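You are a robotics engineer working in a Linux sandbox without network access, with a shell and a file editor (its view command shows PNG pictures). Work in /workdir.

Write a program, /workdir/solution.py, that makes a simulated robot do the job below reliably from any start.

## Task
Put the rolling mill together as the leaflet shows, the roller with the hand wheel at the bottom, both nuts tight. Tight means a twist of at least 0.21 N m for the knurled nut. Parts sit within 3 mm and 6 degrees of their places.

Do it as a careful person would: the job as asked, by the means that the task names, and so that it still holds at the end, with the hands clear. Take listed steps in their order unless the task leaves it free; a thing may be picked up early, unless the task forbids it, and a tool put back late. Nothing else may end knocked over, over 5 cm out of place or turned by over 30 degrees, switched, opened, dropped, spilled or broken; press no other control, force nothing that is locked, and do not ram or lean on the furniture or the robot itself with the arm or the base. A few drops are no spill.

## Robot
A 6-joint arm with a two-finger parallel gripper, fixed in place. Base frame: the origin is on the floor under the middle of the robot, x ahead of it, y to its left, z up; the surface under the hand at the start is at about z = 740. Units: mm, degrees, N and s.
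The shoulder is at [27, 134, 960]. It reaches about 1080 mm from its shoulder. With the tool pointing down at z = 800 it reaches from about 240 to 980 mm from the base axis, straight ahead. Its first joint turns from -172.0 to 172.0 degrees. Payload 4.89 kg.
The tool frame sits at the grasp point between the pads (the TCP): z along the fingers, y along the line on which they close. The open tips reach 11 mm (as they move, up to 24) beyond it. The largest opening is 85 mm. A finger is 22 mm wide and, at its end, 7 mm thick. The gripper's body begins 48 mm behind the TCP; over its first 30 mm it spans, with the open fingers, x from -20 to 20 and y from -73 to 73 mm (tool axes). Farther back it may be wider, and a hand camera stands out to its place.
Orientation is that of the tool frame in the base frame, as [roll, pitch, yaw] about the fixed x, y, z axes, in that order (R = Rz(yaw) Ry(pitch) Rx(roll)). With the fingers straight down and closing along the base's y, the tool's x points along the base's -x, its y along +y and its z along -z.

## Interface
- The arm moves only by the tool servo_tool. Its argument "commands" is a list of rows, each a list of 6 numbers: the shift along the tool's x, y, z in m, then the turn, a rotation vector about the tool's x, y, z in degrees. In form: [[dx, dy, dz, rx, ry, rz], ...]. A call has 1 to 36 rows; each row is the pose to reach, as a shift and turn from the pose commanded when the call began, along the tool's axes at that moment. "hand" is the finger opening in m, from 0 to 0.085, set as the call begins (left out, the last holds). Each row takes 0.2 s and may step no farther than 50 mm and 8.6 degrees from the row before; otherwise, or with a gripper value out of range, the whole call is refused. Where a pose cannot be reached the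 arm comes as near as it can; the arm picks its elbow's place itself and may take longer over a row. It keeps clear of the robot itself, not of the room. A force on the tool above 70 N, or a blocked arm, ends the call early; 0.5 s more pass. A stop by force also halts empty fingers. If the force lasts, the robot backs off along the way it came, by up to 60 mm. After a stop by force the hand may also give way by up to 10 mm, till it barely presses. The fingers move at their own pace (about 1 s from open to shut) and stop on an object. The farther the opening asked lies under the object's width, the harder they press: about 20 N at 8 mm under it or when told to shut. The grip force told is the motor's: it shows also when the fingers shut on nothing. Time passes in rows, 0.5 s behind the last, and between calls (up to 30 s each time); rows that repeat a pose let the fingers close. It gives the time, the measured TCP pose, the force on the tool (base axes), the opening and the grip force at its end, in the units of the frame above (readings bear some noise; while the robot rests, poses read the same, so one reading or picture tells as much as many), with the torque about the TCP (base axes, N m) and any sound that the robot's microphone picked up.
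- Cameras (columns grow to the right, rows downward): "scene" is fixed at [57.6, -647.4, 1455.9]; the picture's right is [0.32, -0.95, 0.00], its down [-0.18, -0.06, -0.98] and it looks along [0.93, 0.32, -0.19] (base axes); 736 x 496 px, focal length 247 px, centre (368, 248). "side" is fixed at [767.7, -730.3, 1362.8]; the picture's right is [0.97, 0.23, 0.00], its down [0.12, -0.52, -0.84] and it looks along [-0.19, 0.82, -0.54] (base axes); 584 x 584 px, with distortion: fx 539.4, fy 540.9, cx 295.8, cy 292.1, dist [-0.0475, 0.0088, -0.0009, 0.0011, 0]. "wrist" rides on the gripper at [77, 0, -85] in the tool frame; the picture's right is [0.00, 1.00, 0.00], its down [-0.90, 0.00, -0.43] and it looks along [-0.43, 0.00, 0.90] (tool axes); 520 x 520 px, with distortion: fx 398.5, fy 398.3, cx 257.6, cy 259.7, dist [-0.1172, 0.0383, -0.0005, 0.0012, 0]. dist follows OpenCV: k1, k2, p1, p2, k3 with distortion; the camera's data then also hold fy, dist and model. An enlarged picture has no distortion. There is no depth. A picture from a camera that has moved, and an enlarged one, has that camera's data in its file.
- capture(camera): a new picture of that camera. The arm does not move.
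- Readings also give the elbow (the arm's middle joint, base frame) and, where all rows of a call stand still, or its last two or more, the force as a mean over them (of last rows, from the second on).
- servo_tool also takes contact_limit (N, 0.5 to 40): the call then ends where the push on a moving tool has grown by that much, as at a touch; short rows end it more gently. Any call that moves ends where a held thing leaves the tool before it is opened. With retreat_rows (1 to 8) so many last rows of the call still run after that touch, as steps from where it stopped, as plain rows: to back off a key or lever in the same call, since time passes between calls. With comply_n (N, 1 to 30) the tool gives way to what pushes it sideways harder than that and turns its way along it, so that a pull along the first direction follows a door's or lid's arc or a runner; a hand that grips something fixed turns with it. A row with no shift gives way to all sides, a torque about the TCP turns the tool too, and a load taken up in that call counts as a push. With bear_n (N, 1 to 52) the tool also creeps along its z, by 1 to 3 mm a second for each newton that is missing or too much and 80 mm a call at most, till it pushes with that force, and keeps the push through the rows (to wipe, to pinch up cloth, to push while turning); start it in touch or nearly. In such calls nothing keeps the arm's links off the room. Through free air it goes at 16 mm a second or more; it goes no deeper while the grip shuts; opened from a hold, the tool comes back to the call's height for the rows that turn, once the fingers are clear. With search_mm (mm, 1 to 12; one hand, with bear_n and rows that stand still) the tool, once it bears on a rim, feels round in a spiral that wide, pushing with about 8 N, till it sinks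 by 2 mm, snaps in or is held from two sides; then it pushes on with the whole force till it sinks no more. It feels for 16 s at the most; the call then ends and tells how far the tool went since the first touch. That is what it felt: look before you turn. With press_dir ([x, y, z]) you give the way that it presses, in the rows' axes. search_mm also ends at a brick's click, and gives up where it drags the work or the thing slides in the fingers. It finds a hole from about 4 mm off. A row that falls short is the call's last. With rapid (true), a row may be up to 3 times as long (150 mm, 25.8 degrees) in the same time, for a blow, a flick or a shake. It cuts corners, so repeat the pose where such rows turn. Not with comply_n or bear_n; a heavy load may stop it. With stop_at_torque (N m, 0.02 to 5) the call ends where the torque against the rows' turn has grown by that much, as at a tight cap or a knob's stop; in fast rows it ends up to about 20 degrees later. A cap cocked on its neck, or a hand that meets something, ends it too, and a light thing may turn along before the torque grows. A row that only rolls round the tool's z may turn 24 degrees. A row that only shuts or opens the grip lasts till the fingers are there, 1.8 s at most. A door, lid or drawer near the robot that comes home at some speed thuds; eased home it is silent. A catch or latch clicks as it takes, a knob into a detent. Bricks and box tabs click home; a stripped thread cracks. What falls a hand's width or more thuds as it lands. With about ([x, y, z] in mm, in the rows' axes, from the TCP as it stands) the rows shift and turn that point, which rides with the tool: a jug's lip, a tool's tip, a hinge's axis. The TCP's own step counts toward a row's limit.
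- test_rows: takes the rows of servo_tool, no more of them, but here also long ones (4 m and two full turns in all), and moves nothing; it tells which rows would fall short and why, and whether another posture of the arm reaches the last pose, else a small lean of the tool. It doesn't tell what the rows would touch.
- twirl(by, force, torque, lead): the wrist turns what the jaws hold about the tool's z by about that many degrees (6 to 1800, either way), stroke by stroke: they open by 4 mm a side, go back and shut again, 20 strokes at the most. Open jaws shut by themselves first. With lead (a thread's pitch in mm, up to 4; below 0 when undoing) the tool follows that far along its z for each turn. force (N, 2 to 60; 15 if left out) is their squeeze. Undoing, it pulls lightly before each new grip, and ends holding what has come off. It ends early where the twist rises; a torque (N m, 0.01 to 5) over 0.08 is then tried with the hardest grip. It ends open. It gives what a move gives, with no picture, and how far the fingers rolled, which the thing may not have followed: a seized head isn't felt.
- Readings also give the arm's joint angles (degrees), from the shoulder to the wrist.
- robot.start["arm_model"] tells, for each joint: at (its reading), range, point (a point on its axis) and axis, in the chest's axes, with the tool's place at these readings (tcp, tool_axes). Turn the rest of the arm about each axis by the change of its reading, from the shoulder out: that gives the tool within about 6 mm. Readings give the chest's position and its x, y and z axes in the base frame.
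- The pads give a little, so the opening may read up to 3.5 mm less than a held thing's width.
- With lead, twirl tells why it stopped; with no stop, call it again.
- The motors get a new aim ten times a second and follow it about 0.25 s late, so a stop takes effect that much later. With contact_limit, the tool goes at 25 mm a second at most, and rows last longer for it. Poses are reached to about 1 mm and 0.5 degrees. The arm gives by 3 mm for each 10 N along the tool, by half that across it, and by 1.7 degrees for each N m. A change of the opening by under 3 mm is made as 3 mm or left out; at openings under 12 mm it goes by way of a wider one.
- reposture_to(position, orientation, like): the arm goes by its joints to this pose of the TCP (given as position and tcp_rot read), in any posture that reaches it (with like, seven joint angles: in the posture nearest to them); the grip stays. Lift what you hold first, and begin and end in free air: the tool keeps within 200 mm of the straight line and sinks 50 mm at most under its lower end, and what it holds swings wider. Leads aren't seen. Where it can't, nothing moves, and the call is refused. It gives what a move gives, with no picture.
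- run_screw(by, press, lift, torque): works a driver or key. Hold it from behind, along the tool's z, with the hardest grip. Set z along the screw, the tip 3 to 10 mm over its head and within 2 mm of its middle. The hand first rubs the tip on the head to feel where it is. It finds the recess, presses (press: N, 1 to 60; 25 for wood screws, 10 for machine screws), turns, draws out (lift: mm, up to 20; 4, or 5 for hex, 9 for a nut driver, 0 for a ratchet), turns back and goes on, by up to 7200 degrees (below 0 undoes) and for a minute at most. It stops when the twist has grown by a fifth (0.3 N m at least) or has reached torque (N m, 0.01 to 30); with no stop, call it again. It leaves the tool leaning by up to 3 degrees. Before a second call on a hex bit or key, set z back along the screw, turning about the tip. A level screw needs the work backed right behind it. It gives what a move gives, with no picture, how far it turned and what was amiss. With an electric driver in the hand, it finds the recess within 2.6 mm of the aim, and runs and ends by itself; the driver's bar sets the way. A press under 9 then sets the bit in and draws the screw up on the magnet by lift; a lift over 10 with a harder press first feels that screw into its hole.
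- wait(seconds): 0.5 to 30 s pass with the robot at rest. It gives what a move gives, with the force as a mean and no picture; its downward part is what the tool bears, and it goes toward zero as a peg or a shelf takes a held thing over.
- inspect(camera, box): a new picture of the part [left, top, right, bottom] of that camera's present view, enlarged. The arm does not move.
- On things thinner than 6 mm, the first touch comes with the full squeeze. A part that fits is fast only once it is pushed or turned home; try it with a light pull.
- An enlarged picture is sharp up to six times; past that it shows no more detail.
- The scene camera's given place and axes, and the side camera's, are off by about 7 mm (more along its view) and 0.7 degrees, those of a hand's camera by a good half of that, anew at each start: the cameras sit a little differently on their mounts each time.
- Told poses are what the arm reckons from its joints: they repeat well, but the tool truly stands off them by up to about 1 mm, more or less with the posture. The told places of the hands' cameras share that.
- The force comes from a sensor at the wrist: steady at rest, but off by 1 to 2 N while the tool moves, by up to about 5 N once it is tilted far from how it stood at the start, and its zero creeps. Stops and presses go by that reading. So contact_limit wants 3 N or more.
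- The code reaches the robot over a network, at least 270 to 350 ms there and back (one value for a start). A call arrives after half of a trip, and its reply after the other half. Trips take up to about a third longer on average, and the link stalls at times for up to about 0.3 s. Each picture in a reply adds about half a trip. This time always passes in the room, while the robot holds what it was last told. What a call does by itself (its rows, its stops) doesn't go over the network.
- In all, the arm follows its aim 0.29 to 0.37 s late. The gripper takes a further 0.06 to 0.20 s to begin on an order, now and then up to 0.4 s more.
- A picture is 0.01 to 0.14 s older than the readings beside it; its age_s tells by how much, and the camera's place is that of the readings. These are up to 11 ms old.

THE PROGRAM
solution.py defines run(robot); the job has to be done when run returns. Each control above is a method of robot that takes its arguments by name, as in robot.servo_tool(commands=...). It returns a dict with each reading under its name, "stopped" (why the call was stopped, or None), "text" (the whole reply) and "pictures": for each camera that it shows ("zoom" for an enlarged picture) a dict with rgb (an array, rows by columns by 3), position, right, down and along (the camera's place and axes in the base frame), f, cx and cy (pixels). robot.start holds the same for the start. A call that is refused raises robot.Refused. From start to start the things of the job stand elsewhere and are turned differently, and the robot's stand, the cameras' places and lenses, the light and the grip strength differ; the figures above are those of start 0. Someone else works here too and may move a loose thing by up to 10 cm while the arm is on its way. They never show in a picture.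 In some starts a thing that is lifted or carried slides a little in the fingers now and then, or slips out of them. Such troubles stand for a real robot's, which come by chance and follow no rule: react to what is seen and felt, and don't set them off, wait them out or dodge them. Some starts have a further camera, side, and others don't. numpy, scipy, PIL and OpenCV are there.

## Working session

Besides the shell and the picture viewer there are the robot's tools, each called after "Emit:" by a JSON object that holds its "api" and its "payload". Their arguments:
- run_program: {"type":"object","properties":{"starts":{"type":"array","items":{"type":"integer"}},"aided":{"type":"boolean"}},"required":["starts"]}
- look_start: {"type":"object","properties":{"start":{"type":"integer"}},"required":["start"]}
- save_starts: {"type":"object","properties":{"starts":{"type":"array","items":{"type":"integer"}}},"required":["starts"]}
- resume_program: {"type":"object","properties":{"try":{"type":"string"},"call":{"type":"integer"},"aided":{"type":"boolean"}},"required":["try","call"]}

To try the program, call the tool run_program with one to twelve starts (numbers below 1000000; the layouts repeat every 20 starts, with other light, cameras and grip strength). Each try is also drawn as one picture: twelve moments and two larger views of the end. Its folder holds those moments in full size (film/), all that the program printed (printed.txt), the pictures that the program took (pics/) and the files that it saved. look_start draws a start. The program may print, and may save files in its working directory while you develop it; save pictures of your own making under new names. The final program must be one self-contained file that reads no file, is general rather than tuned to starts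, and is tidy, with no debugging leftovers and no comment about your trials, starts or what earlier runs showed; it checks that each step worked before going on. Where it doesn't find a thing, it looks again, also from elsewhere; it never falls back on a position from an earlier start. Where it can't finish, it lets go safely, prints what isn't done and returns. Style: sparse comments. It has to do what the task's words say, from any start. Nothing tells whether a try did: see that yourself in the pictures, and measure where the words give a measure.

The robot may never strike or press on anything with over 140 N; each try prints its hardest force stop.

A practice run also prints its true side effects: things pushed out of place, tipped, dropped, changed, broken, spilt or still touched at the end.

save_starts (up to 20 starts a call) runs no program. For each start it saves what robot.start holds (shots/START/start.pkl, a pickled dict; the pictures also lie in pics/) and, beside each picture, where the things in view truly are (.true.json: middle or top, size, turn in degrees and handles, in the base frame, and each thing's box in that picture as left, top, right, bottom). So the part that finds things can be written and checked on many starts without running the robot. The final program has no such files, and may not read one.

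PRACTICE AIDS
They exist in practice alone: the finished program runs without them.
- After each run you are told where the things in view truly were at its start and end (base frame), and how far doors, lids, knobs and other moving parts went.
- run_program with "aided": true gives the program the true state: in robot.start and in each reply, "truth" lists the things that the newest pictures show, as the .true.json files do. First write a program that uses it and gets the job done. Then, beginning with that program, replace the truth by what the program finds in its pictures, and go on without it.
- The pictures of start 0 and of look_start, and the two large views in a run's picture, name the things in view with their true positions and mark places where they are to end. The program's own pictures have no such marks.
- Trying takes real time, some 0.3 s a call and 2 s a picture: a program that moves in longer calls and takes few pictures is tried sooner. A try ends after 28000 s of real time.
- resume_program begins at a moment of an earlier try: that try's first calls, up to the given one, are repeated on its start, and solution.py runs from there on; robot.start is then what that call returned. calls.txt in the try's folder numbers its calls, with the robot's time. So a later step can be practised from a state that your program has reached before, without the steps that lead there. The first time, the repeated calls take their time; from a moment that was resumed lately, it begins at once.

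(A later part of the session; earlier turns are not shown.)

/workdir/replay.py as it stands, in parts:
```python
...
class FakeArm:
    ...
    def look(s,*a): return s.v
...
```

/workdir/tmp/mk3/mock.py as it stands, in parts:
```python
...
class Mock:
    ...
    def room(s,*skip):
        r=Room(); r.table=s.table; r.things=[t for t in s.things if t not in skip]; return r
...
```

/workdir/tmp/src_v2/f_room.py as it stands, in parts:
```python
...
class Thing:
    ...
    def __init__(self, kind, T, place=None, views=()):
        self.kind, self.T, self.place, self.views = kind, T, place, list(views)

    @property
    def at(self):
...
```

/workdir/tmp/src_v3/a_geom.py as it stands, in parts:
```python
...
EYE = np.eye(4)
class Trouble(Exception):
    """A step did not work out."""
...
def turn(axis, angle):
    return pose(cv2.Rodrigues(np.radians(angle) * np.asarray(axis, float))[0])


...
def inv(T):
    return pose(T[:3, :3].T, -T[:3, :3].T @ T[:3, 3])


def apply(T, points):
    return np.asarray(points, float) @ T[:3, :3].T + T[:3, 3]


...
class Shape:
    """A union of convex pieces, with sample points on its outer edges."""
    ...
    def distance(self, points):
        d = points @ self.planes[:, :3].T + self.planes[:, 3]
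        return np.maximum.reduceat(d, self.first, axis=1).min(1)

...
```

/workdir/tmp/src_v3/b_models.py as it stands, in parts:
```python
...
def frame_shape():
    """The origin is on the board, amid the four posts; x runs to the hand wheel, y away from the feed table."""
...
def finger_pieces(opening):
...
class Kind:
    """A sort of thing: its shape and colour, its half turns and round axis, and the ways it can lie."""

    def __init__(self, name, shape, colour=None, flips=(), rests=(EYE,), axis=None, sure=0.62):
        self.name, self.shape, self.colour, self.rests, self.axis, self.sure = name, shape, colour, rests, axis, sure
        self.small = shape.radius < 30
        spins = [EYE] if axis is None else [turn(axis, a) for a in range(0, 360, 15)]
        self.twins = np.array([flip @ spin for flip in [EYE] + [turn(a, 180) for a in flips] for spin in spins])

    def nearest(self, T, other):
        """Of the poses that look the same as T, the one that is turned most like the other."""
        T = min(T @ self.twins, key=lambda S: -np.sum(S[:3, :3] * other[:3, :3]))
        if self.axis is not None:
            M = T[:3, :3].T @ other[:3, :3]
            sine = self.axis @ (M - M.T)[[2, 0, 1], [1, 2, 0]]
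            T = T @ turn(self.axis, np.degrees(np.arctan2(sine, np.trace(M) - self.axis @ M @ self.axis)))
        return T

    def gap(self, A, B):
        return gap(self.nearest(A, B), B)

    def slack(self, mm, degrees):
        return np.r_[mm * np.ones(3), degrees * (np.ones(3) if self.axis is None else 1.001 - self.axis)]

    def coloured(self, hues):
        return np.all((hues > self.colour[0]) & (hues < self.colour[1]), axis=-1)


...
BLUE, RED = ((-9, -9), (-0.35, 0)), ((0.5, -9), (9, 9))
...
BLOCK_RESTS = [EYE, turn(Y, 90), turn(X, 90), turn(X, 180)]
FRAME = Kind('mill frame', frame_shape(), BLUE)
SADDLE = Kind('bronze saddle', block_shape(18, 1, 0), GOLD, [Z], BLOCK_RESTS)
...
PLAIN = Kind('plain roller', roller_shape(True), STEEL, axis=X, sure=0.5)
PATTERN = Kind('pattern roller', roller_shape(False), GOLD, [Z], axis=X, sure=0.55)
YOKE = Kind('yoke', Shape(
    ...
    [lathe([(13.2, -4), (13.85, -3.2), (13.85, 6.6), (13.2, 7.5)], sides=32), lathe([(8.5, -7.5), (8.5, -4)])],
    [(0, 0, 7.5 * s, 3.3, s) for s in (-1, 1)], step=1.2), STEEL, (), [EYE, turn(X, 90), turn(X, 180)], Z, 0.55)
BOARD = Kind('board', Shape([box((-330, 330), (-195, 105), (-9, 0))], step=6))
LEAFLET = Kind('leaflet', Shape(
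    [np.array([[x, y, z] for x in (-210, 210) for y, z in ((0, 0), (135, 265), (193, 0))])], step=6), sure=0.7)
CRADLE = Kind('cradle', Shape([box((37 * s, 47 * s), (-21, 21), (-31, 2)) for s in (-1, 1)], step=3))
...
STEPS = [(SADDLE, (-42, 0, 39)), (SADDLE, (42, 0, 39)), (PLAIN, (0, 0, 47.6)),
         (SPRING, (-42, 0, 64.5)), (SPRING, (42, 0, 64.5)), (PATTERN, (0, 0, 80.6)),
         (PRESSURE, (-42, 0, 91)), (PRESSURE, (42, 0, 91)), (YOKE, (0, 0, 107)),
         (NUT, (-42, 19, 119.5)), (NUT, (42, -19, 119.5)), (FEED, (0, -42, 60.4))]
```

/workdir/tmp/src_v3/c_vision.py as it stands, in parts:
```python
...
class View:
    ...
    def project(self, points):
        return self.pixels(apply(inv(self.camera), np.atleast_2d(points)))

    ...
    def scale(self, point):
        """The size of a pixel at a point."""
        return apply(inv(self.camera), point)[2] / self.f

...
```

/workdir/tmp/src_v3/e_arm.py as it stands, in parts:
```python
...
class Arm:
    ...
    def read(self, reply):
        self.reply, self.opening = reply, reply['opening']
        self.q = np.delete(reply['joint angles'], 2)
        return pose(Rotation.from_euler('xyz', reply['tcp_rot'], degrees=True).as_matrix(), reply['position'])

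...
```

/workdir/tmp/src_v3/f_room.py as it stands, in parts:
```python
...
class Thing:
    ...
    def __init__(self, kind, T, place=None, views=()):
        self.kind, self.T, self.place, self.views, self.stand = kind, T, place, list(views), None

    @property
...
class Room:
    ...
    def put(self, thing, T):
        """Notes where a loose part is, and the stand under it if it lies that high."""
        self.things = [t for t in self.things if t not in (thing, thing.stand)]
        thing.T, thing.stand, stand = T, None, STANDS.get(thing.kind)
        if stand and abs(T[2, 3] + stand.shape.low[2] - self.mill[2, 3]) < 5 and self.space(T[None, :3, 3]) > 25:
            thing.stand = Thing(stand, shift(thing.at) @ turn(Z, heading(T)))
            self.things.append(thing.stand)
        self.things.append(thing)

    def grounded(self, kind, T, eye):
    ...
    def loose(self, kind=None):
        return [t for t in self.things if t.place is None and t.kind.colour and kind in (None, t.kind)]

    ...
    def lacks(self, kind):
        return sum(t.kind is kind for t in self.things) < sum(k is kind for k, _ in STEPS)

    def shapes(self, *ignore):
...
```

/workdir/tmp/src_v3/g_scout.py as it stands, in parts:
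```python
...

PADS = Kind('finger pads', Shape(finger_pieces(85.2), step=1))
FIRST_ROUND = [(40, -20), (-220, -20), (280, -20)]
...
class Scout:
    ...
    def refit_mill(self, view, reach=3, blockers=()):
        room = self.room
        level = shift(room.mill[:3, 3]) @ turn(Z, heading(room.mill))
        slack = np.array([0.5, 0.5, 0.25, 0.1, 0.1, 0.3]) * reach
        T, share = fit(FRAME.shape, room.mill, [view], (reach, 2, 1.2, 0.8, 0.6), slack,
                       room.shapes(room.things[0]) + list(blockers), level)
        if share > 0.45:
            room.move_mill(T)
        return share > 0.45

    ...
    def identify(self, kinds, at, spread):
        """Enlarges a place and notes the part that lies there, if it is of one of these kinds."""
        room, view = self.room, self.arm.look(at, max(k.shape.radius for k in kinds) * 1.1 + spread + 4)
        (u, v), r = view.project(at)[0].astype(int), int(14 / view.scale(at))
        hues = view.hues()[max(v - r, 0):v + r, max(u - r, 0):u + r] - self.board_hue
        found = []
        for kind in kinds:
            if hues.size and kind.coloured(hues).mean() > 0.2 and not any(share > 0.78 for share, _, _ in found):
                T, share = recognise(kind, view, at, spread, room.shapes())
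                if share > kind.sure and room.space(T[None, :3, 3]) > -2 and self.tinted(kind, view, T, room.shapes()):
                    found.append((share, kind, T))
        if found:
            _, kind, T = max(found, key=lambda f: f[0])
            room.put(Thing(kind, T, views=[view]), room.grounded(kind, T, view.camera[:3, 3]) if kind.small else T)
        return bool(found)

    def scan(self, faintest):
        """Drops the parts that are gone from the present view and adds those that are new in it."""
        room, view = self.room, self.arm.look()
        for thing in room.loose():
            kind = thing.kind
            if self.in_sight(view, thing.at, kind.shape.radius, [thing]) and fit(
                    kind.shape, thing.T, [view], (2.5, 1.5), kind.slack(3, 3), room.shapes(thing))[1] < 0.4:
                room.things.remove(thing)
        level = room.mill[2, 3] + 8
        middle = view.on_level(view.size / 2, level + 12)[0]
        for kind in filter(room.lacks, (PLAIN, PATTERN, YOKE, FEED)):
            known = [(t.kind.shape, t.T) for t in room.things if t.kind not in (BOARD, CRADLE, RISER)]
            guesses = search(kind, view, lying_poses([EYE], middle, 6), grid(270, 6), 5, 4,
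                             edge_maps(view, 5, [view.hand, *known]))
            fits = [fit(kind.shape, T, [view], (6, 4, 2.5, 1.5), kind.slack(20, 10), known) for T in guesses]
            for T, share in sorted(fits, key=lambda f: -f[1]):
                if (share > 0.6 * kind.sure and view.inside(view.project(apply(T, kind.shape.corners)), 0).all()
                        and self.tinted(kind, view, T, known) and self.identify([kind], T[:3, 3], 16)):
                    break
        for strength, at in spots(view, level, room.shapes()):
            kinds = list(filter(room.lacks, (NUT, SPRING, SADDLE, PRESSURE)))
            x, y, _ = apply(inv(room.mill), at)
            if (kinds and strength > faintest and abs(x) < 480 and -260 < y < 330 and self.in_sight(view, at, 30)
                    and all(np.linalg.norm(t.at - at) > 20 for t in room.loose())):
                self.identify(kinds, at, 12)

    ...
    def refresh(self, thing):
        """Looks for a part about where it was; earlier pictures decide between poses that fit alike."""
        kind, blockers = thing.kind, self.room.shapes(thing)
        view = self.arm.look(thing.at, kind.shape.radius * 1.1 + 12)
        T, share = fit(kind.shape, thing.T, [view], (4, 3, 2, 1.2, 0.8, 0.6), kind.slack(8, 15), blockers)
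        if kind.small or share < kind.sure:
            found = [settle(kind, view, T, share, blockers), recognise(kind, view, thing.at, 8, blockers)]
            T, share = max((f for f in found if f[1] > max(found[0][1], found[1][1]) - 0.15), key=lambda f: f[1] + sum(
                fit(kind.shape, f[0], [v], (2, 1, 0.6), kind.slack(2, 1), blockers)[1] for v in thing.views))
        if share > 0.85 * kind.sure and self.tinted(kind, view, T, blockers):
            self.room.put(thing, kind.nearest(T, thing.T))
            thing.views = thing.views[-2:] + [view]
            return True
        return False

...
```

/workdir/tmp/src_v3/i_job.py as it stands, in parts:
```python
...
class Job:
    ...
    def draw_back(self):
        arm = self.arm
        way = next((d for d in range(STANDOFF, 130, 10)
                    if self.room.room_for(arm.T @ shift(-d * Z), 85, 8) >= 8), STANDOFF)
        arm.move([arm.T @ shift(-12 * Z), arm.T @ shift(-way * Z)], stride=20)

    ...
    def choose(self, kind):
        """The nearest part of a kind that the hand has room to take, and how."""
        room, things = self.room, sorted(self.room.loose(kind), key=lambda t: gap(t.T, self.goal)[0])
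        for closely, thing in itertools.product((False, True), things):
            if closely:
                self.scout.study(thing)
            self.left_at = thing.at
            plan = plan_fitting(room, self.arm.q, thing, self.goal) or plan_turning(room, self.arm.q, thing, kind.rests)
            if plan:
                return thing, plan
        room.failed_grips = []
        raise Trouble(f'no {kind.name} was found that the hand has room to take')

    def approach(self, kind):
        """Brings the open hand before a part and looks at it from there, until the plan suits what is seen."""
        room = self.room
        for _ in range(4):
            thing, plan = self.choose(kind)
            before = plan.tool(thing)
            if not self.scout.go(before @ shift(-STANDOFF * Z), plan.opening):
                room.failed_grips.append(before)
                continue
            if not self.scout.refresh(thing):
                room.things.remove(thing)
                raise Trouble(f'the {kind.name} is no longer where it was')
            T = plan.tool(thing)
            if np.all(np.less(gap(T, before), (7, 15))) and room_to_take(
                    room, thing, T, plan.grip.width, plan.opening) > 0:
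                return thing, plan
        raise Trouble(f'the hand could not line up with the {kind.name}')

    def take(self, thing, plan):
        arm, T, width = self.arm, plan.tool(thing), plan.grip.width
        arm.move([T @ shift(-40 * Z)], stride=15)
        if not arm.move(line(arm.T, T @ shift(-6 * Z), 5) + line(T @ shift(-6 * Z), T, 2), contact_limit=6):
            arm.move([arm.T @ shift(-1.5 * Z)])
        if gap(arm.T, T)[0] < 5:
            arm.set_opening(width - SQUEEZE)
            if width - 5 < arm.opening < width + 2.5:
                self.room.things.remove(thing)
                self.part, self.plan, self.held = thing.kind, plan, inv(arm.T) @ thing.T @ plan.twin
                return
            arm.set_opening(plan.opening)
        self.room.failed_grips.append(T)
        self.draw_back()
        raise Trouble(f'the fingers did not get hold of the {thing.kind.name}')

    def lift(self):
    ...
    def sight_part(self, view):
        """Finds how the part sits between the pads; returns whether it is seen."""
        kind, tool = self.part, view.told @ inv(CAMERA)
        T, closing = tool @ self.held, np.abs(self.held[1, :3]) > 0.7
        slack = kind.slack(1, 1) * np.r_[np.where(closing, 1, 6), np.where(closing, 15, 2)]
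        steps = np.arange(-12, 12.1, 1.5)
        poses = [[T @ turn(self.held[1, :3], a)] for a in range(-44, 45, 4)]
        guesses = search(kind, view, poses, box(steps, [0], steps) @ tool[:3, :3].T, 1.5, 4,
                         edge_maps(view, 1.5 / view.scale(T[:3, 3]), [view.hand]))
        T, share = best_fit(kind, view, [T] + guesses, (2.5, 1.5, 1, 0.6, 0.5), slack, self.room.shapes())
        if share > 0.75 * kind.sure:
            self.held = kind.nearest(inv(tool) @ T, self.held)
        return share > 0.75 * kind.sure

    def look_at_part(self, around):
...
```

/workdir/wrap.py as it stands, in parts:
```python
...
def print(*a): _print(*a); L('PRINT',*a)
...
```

```bash
cd /workdir && python3 - <<'EOF'
import re
def sub(path, a, b):
    s=open(path).read(); assert s.count(a)==1,(path,a,s.count(a)); open(path,'w').write(s.replace(a,b))
sub('src/g_scout.py','''        room, view = self.room, self.arm.look(at, max(k.shape.radius for k in kinds) * 1.1 + spread + 4)
        (u, v), r = view.project(at)[0].astype(int), int(14 / view.scale(at))
''','''        room, size = self.room, max(kind.shape.radius for kind in kinds)
        view = self.arm.look(at, 1.1 * size + spread + 4)
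        (u, v), r = view.project(at)[0].astype(int), int(max(14, size / 2) / view.scale(at))
''')
sub('src/f_room.py','''        self.kind, self.T, self.place, self.views, self.stand = kind, T, place, list(views), None
''','''        self.kind, self.T, self.place, self.views = kind, T, place, list(views)
        self.stand, self.failures = None, 0
''')
sub('src/f_room.py','''        """Notes where a loose part is, and the stand under it if it lies that high."""
''','''        """Notes where a loose part is and the stand under it; small parts seen in the same place were mistaken."""
''')
sub('src/f_room.py','''            self.things.append(thing.stand)
        self.things.append(thing)
''','''        new = [t for t in (thing.stand, thing) if t]
        mistaken = [t for t in self.loose() if t.kind.small and not thing.kind.small
                    and any(n.kind.shape.distance(apply(inv(n.T), [t.at]))[0] < 4 for n in new)]
        self.things = [t for t in self.things if t not in mistaken] + new
''')
sub('src/f_room.py','''        return sum(t.kind is kind for t in self.things) < sum(k is kind for k, _ in STEPS)
''','''        """Whether more parts of a kind are needed; one that could not be taken may be something else."""
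        return sum(t.kind is kind and t.failures < 2 for t in self.things) < sum(k is kind for k, _ in STEPS)
''')
sub('src/b_models.py','''[EYE, turn(X, 90), turn(X, 180)], Z, 0.55)''','''[EYE, turn(Y, 90), turn(X, 180)], Z, 0.6)''')
EOF
grep -n "identify: True" runs/012_start1*/log.txt | grep -o "knurled nut=[0-9.]*" | sort | uniq -c | awk '{printf "%s:%s ",$3,$1}'; echo; sed -n 1,60p replay.py
```

```text
nut=0.34:1 nut=0.37:1 nut=0.39:1 nut=0.40:3 nut=0.41:1 nut=0.42:5 nut=0.43:3 nut=0.44:1 nut=0.46:6 nut=0.47:5 nut=0.48:1 nut=0.51:2 nut=0.54:2 nut=0.59:1 nut=0.61:1 nut=0.62:2 nut=0.65:1 nut=0.71:1 nut=0.72:1 nut=0.73:2 nut=0.74:1 nut=0.75:2 nut=0.76:1 nut=0.77:2 nut=0.78:1 nut=0.79:1 nut=0.80:4 nut=0.81:2 nut=0.82:2 nut=0.83:2 nut=0.84:3 nut=0.85:1 
from dev import *
import core as C
K={k.name:k for k in vars(C).values() if isinstance(k,Kind)}
class FakeArm:
    def __init__(s,v): s.v=v
    def look(s,*a): return s.v
def load(run,n):
    r=pickle.load(open(f'{run}/v{n:03d}.pkl','rb')); p=dict(r['pic']); p['rgb']=cv2.imdecode(p['rgb'],1)
    v=View(p,r['mount'],r['opening']); room=Room(); room.mill=r['mill']; room.table=r['mill'][2,3]-9
    room.things=[Thing(K[n],T,pl) for n,T,pl in r['things']]
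    sc=Scout(FakeArm(v),room); sc.board_hue=r['hue']
    return v,room,sc,r
```

```bash
cd /workdir && python3 - <<'EOF'
import glob,re,collections
D=collections.defaultdict(list)
for f in glob.glob('runs/009_start*/log.txt')+glob.glob('runs/012_start*/log.txt'):
    for l in open(f):
        m=re.match(r'(refresh|sight_part): (True|False).* v\d+ (.*)',l)
        if m:
            for n,s in re.findall(r'([a-z ]+)=([0-9.]+)',m.group(3)):
                D[m.group(1),n.strip(),m.group(2)].append(float(s))
        m=re.match(r'sits: (True|False) ([a-z ]+) \[.*\] ([0-9.]+) rivals',l)
        if m: D['sits',m.group(2),m.group(1)].append(float(m.group(3)))
for k in sorted(D): 
    v=sorted(D[k]); print(k,len(v),v[:5] if k[2]=='True' else v[-5:])
EOF
```

```text
('refresh', 'bronze saddle', 'True') 69 [0.82, 0.85, 0.86, 0.86, 0.88]
('refresh', 'feed table', 'True') 51 [0.76, 0.78, 0.87, 0.87, 0.89]
('refresh', 'knurled nut', 'False') 7 [0.44, 0.45, 0.45, 0.46, 0.91]
('refresh', 'knurled nut', 'True') 72 [0.47, 0.48, 0.48, 0.49, 0.49]
('refresh', 'pattern roller', 'True') 24 [0.78, 0.8, 0.82, 0.82, 0.83]
('refresh', 'plain roller', 'True') 24 [0.54, 0.58, 0.6, 0.65, 0.65]
('refresh', 'pressure block', 'True') 81 [0.88, 0.9, 0.91, 0.91, 0.91]
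('refresh', 'spring block', 'True') 82 [0.87, 0.88, 0.89, 0.9, 0.9]
('refresh', 'yoke', 'True') 30 [0.6, 0.61, 0.61, 0.61, 0.62]
('sight_part', 'bronze saddle', 'True') 144 [0.84, 0.84, 0.85, 0.85, 0.86]
('sight_part', 'feed table', 'True') 82 [0.67, 0.84, 0.85, 0.86, 0.86]
('sight_part', 'knurled nut', 'True') 117 [0.74, 0.79, 0.81, 0.82, 0.82]
('sight_part', 'pattern roller', 'True') 68 [0.79, 0.82, 0.83, 0.85, 0.86]
('sight_part', 'plain roller', 'True') 74 [0.71, 0.81, 0.81, 0.81, 0.83]
('sight_part', 'pressure block', 'True') 153 [0.83, 0.85, 0.85, 0.86, 0.86]
('sight_part', 'spring block', 'True') 165 [0.85, 0.85, 0.85, 0.85, 0.86]
('sight_part', 'yoke', 'True') 71 [0.89, 0.9, 0.9, 0.91, 0.92]
('sits', 'bronze saddle', 'False') 39 [0.97, 0.97, 0.97, 0.98, 0.98]
('sits', 'bronze saddle', 'True') 48 [0.85, 0.87, 0.87, 0.89, 0.89]
('sits', 'feed table', 'True') 18 [0.84, 0.87, 0.87, 0.88, 0.88]
('sits', 'knurled nut', 'True') 40 [0.68, 0.68, 0.69, 0.7, 0.7]
('sits', 'pattern roller', 'True') 24 [0.79, 0.79, 0.79, 0.81, 0.81]
('sits', 'plain roller', 'True') 24 [0.61, 0.61, 0.61, 0.61, 0.63]
('sits', 'pressure block', 'True') 48 [0.81, 0.82, 0.83, 0.83, 0.83]
('sits', 'spring block', 'True') 48 [0.84, 0.86, 0.86, 0.87, 0.88]
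('sits', 'yoke', 'True') 23 [0.76, 0.78, 0.81, 0.81, 0.82]
```

```bash
cd /workdir && python3 - <<'EOF'
import glob,re,collections
for f in sorted(glob.glob('runs/009_start*/log.txt')+glob.glob('runs/012_start*/log.txt')):
    v=[]
    for l in open(f):
        m=re.match(r'(refresh): (True|False).* v\d+ .*knurled nut=([0-9.]+)',l)
        if m: v.append(m.group(2)[0]+m.group(3))
    print(f[5:17],' '.join(v))
EOF
grep -l "sits: False bronze" runs/012*/log.txt runs/009*/log.txt; grep -h "sits: False bronze" runs/012*/log.txt | head -5 | cut -c1-200
```

```text
009_start120 T0.84 T0.79
009_start121 T0.84 F0.28 F0.44 T0.61 T0.60 T0.67 T0.49 T0.80 T0.57 T0.54 T0.57 T0.48 T0.82
009_start122 T0.81 T0.84
009_start123 T0.81 T0.80
009_start124 T0.86 T0.84
009_start125 T0.83 T0.83 T0.85
009_start126 F0.91 T0.83 T0.78
009_start127 T0.80 T0.84
009_start128 T0.81 T0.83
009_start129 F0.45 T0.78 T0.87
009_start130 T0.77 T0.86 T0.83 T0.49 T0.57 T0.48 F0.44
009_start131 T0.86 T0.82 T0.82
012_start132 T0.84 T0.80
012_start133 T0.83 T0.82 T0.85
012_start134 T0.78 T0.83
012_start135 T0.85 T0.81 T0.87
012_start136 T0.82 T0.83
012_start137 T0.84 T0.82
012_start138 T0.60 T0.84 F0.45 F0.46 T0.47 T0.55 T0.52 T0.55 T0.55
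012_start139 T0.81 T0.83
012_start140 
012_start141 T0.79 T0.84
012_start142 T0.87 T0.74 T0.74 T0.87 T0.85 T0.86
012_start143 T0.81 T0.78
runs/012_start132/log.txt
runs/012_start133/log.txt
runs/012_start134/log.txt
runs/012_start136/log.txt
runs/012_start137/log.txt
runs/012_start138/log.txt
runs/012_start140/log.txt
runs/012_start141/log.txt
runs/012_start142/log.txt
runs/009_start120/log.txt
runs/009_start121/log.txt
runs/009_start122/log.txt
runs/009_start123/log.txt
runs/009_start124/log.txt
runs/009_start125/log.txt
runs/009_start126/log.txt
runs/009_start127/log.txt
runs/009_start128/log.txt
runs/009_start129/log.txt
runs/009_start130/log.txt
runs/009_start131/log.txt
sits: False bronze saddle [ 0.08  0.02  0.08  0.43  0.16 -0.44] 0.97 rivals 4:0.79 9:0.58 12:0.49 16:0.27 21:0.13 25:0.09 0:0.92 v40 mill frame=0.93 bronze saddle=0.97 real 469
sits: False bronze saddle [-0.03 -0.04 -0.12  0.21  0.41  0.61] 0.93 rivals 5:0.72 9:0.59 13:0.48 16:0.44 20:0.12 23:0.09 -0:0.91 v73 mill frame=0.92 bronze saddle=0.93 real 1048
sits: False bronze saddle [-0.28 -0.01 -0.13  0.24 -0.43 -0.08] 0.96 rivals 4:0.77 9:0.52 13:0.16 15:0.15 21:0.06 25:0.05 -0:0.87 v53 mill frame=0.93 bronze saddle=0.96 real 882
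sits: False bronze saddle [0.13 0.1  0.71 0.22 0.21 0.2 ] 0.95 rivals 4:0.82 9:0.62 14:0.48 16:0.25 21:0.23 24:0.16 0:0.89 v46 mill frame=0.91 bronze saddle=0.95 real 631
sits: False bronze saddle [ 0.21  0.09  0.63  0.07  0.31 -0.63] 0.93 rivals 4:0.77 9:0.58 13:0.33 16:0.21 20:0.21 25:0.19 0:0.84 v77 mill frame=0.92 bronze saddle=0.93 real 1042
```

```bash
cd /workdir && python3 - <<'EOF'
def sub(path, a, b):
    s=open(path).read(); assert s.count(a)==1,(path,a,s.count(a)); open(path,'w').write(s.replace(a,b))
sub('src/b_models.py','''[EYE, turn(Y, 90), turn(X, 180)], Z, 0.6)''','''[EYE, turn(Y, 90), turn(X, 180)], Z, 0.62)''')
sub('src/b_models.py','''axis=None, sure=0.62):''','''axis=None, sure=0.68):''')
sub('src/b_models.py','''FRAME = Kind('mill frame', frame_shape(), BLUE)''','''FRAME = Kind('mill frame', frame_shape(), BLUE, sure=0.62)''')
sub('src/b_models.py','''axis=X, sure=0.55)''','''axis=X, sure=0.6)''')
sub('src/b_models.py','''step=6), sure=0.7)''','''step=6), sure=0.7)''')
sub('src/b_models.py','''    """A sort of thing: its shape and colour, its half turns and round axis, and the ways it can lie."""
''','''    """A sort of thing: its shape and colour, its half turns and round axis, and the ways it can lie.

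    A fit is believed when the picture bears out the share `sure` of its edges.
    """
''')
sub('src/g_scout.py','''Shape(finger_pieces(85.2), step=1))''','''Shape(finger_pieces(85.2), step=1), sure=0.62)''')
sub('src/g_scout.py','''share > 0.85 * kind.sure''','''share > 0.9 * kind.sure''')
sub('src/g_scout.py','''(share > 0.6 * kind.sure and''','''(share > 0.55 * kind.sure and''')
sub('src/i_job.py','''        room, things = self.room, sorted(self.room.loose(kind), key=lambda t: gap(t.T, self.goal)[0])
''','''        room = self.room
        things = sorted(room.loose(kind), key=lambda t: (t.failures, gap(t.T, self.goal)[0]))
''')
sub('src/i_job.py','''                return thing, plan
        room.failed_grips = []
''','''                return thing, plan
            thing.failures += 2 * closely
        room.failed_grips = []
''')
sub('src/i_job.py','''        raise Trouble(f'the hand could not line up''','''        thing.failures += 1
        raise Trouble(f'the hand could not line up''')
sub('src/i_job.py','''        self.room.failed_grips.append(T)
        self.draw_back()
''','''        self.room.failed_grips.append(T)
        thing.failures += 1
        self.draw_back()
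''')
sub('src/i_job.py','''        if share > 0.75 * kind.sure:
            self.held = kind.nearest(inv(tool) @ T, self.held)
        return share > 0.75 * kind.sure
''','''        seen = share > 0.75 * kind.sure
        if seen:
            self.held = kind.nearest(inv(tool) @ T, self.held)
        return seen
''')
EOF
./mk.sh; export OMP_NUM_THREADS=1 OPENBLAS_NUM_THREADS=1; (timeout 500 python3 mock.py 1 0 0 0 | tail -5) & (timeout 500 python3 mock.py 3 0.3 0.1 0.3 | tail -8); wait; grep -n "FEED\b" src/*.py | head -20
```

```text
Nut tight: 0.25 N m.
The mill is put together.
[]
robot 800.7999999999992 real 119.56132221221924
[np.float64(0.0), np.float64(0.0), np.float64(0.0), np.float64(0.0), np.float64(0.0), np.float64(0.0), np.float64(0.0), np.float64(0.0), np.float64(0.0), np.float64(0.0), np.float64(0.0), np.float64(0.0)]
Starting the step anew: the plain roller slipped out of the fingers.
Nut tight: 0.25 N m.
Starting the step anew: the knurled nut slipped out of the fingers.
Nut tight: 0.25 N m.
The mill is put together.
['slip', 'bronze saddle lies at [ 99. -13.  11.]', 'bronze saddle lies at [ 170. -150.   11.]', 'bronze saddle lies at [ 170. -150.   10.]', 'slip', 'plain roller lies at [-223.   57.   49.]', 'slide', 'slide', 'slide', 'slide', 'slide', 'slide', 'slide', 'slide', 'slide', 'slide', 'slip', 'knurled nut lies at [139. -48.  15.]', 'knurled nut lies at [  50. -150.    8.]', 'slide']
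robot 976.7999999999994 real 167.0903458595276
[np.float64(0.0), np.float64(0.0), np.float64(0.0), np.float64(0.0), np.float64(0.0), np.float64(0.0), np.float64(0.0), np.float64(0.0), np.float64(0.0), np.float64(0.0), np.float64(0.0), np.float64(0.0)]
src/b_models.py:119:FEED = Kind('feed table', Shape(
src/b_models.py:130:STANDS = {PLAIN: CRADLE, PATTERN: CRADLE, YOKE: RISER, FEED: RISER}
src/b_models.py:136:         (NUT, (-42, 19, 119.5)), (NUT, (42, -19, 119.5)), (FEED, (0, -42, 60.4))]
src/g_scout.py:142:        for kind in filter(room.lacks, (PLAIN, PATTERN, YOKE, FEED)):
src/h_grips.py:33:           FEED: grips(ALONG_X, 60, (4, 2, -1), (-22,), (0,), -4 * Y)}
src/h_grips.py:39:            FEED: grips(ALONG_Y, 36, (2, 0), (-40, -20, 0, 20, 40)) + grips(ALONG_X, 60, (2, 0), (-40, -20, 0, 20, 40))}
src/i_job.py:9:ENTRY = {SADDLE: 72, SPRING: 54, PRESSURE: 21, PLAIN: 17, PATTERN: 17, YOKE: 17.1, NUT: 7.1, FEED: 6.6}
src/i_job.py:214:        before = shift(0, -35, entry + 10) if kind is FEED else shift((130 - place[2, 3] - kind.shape.low[2]) * Z)
```

```bash
cd /workdir && rm -rf tmp/src_v4 && cp -r src tmp/src_v4
```

```text
(no output)
```

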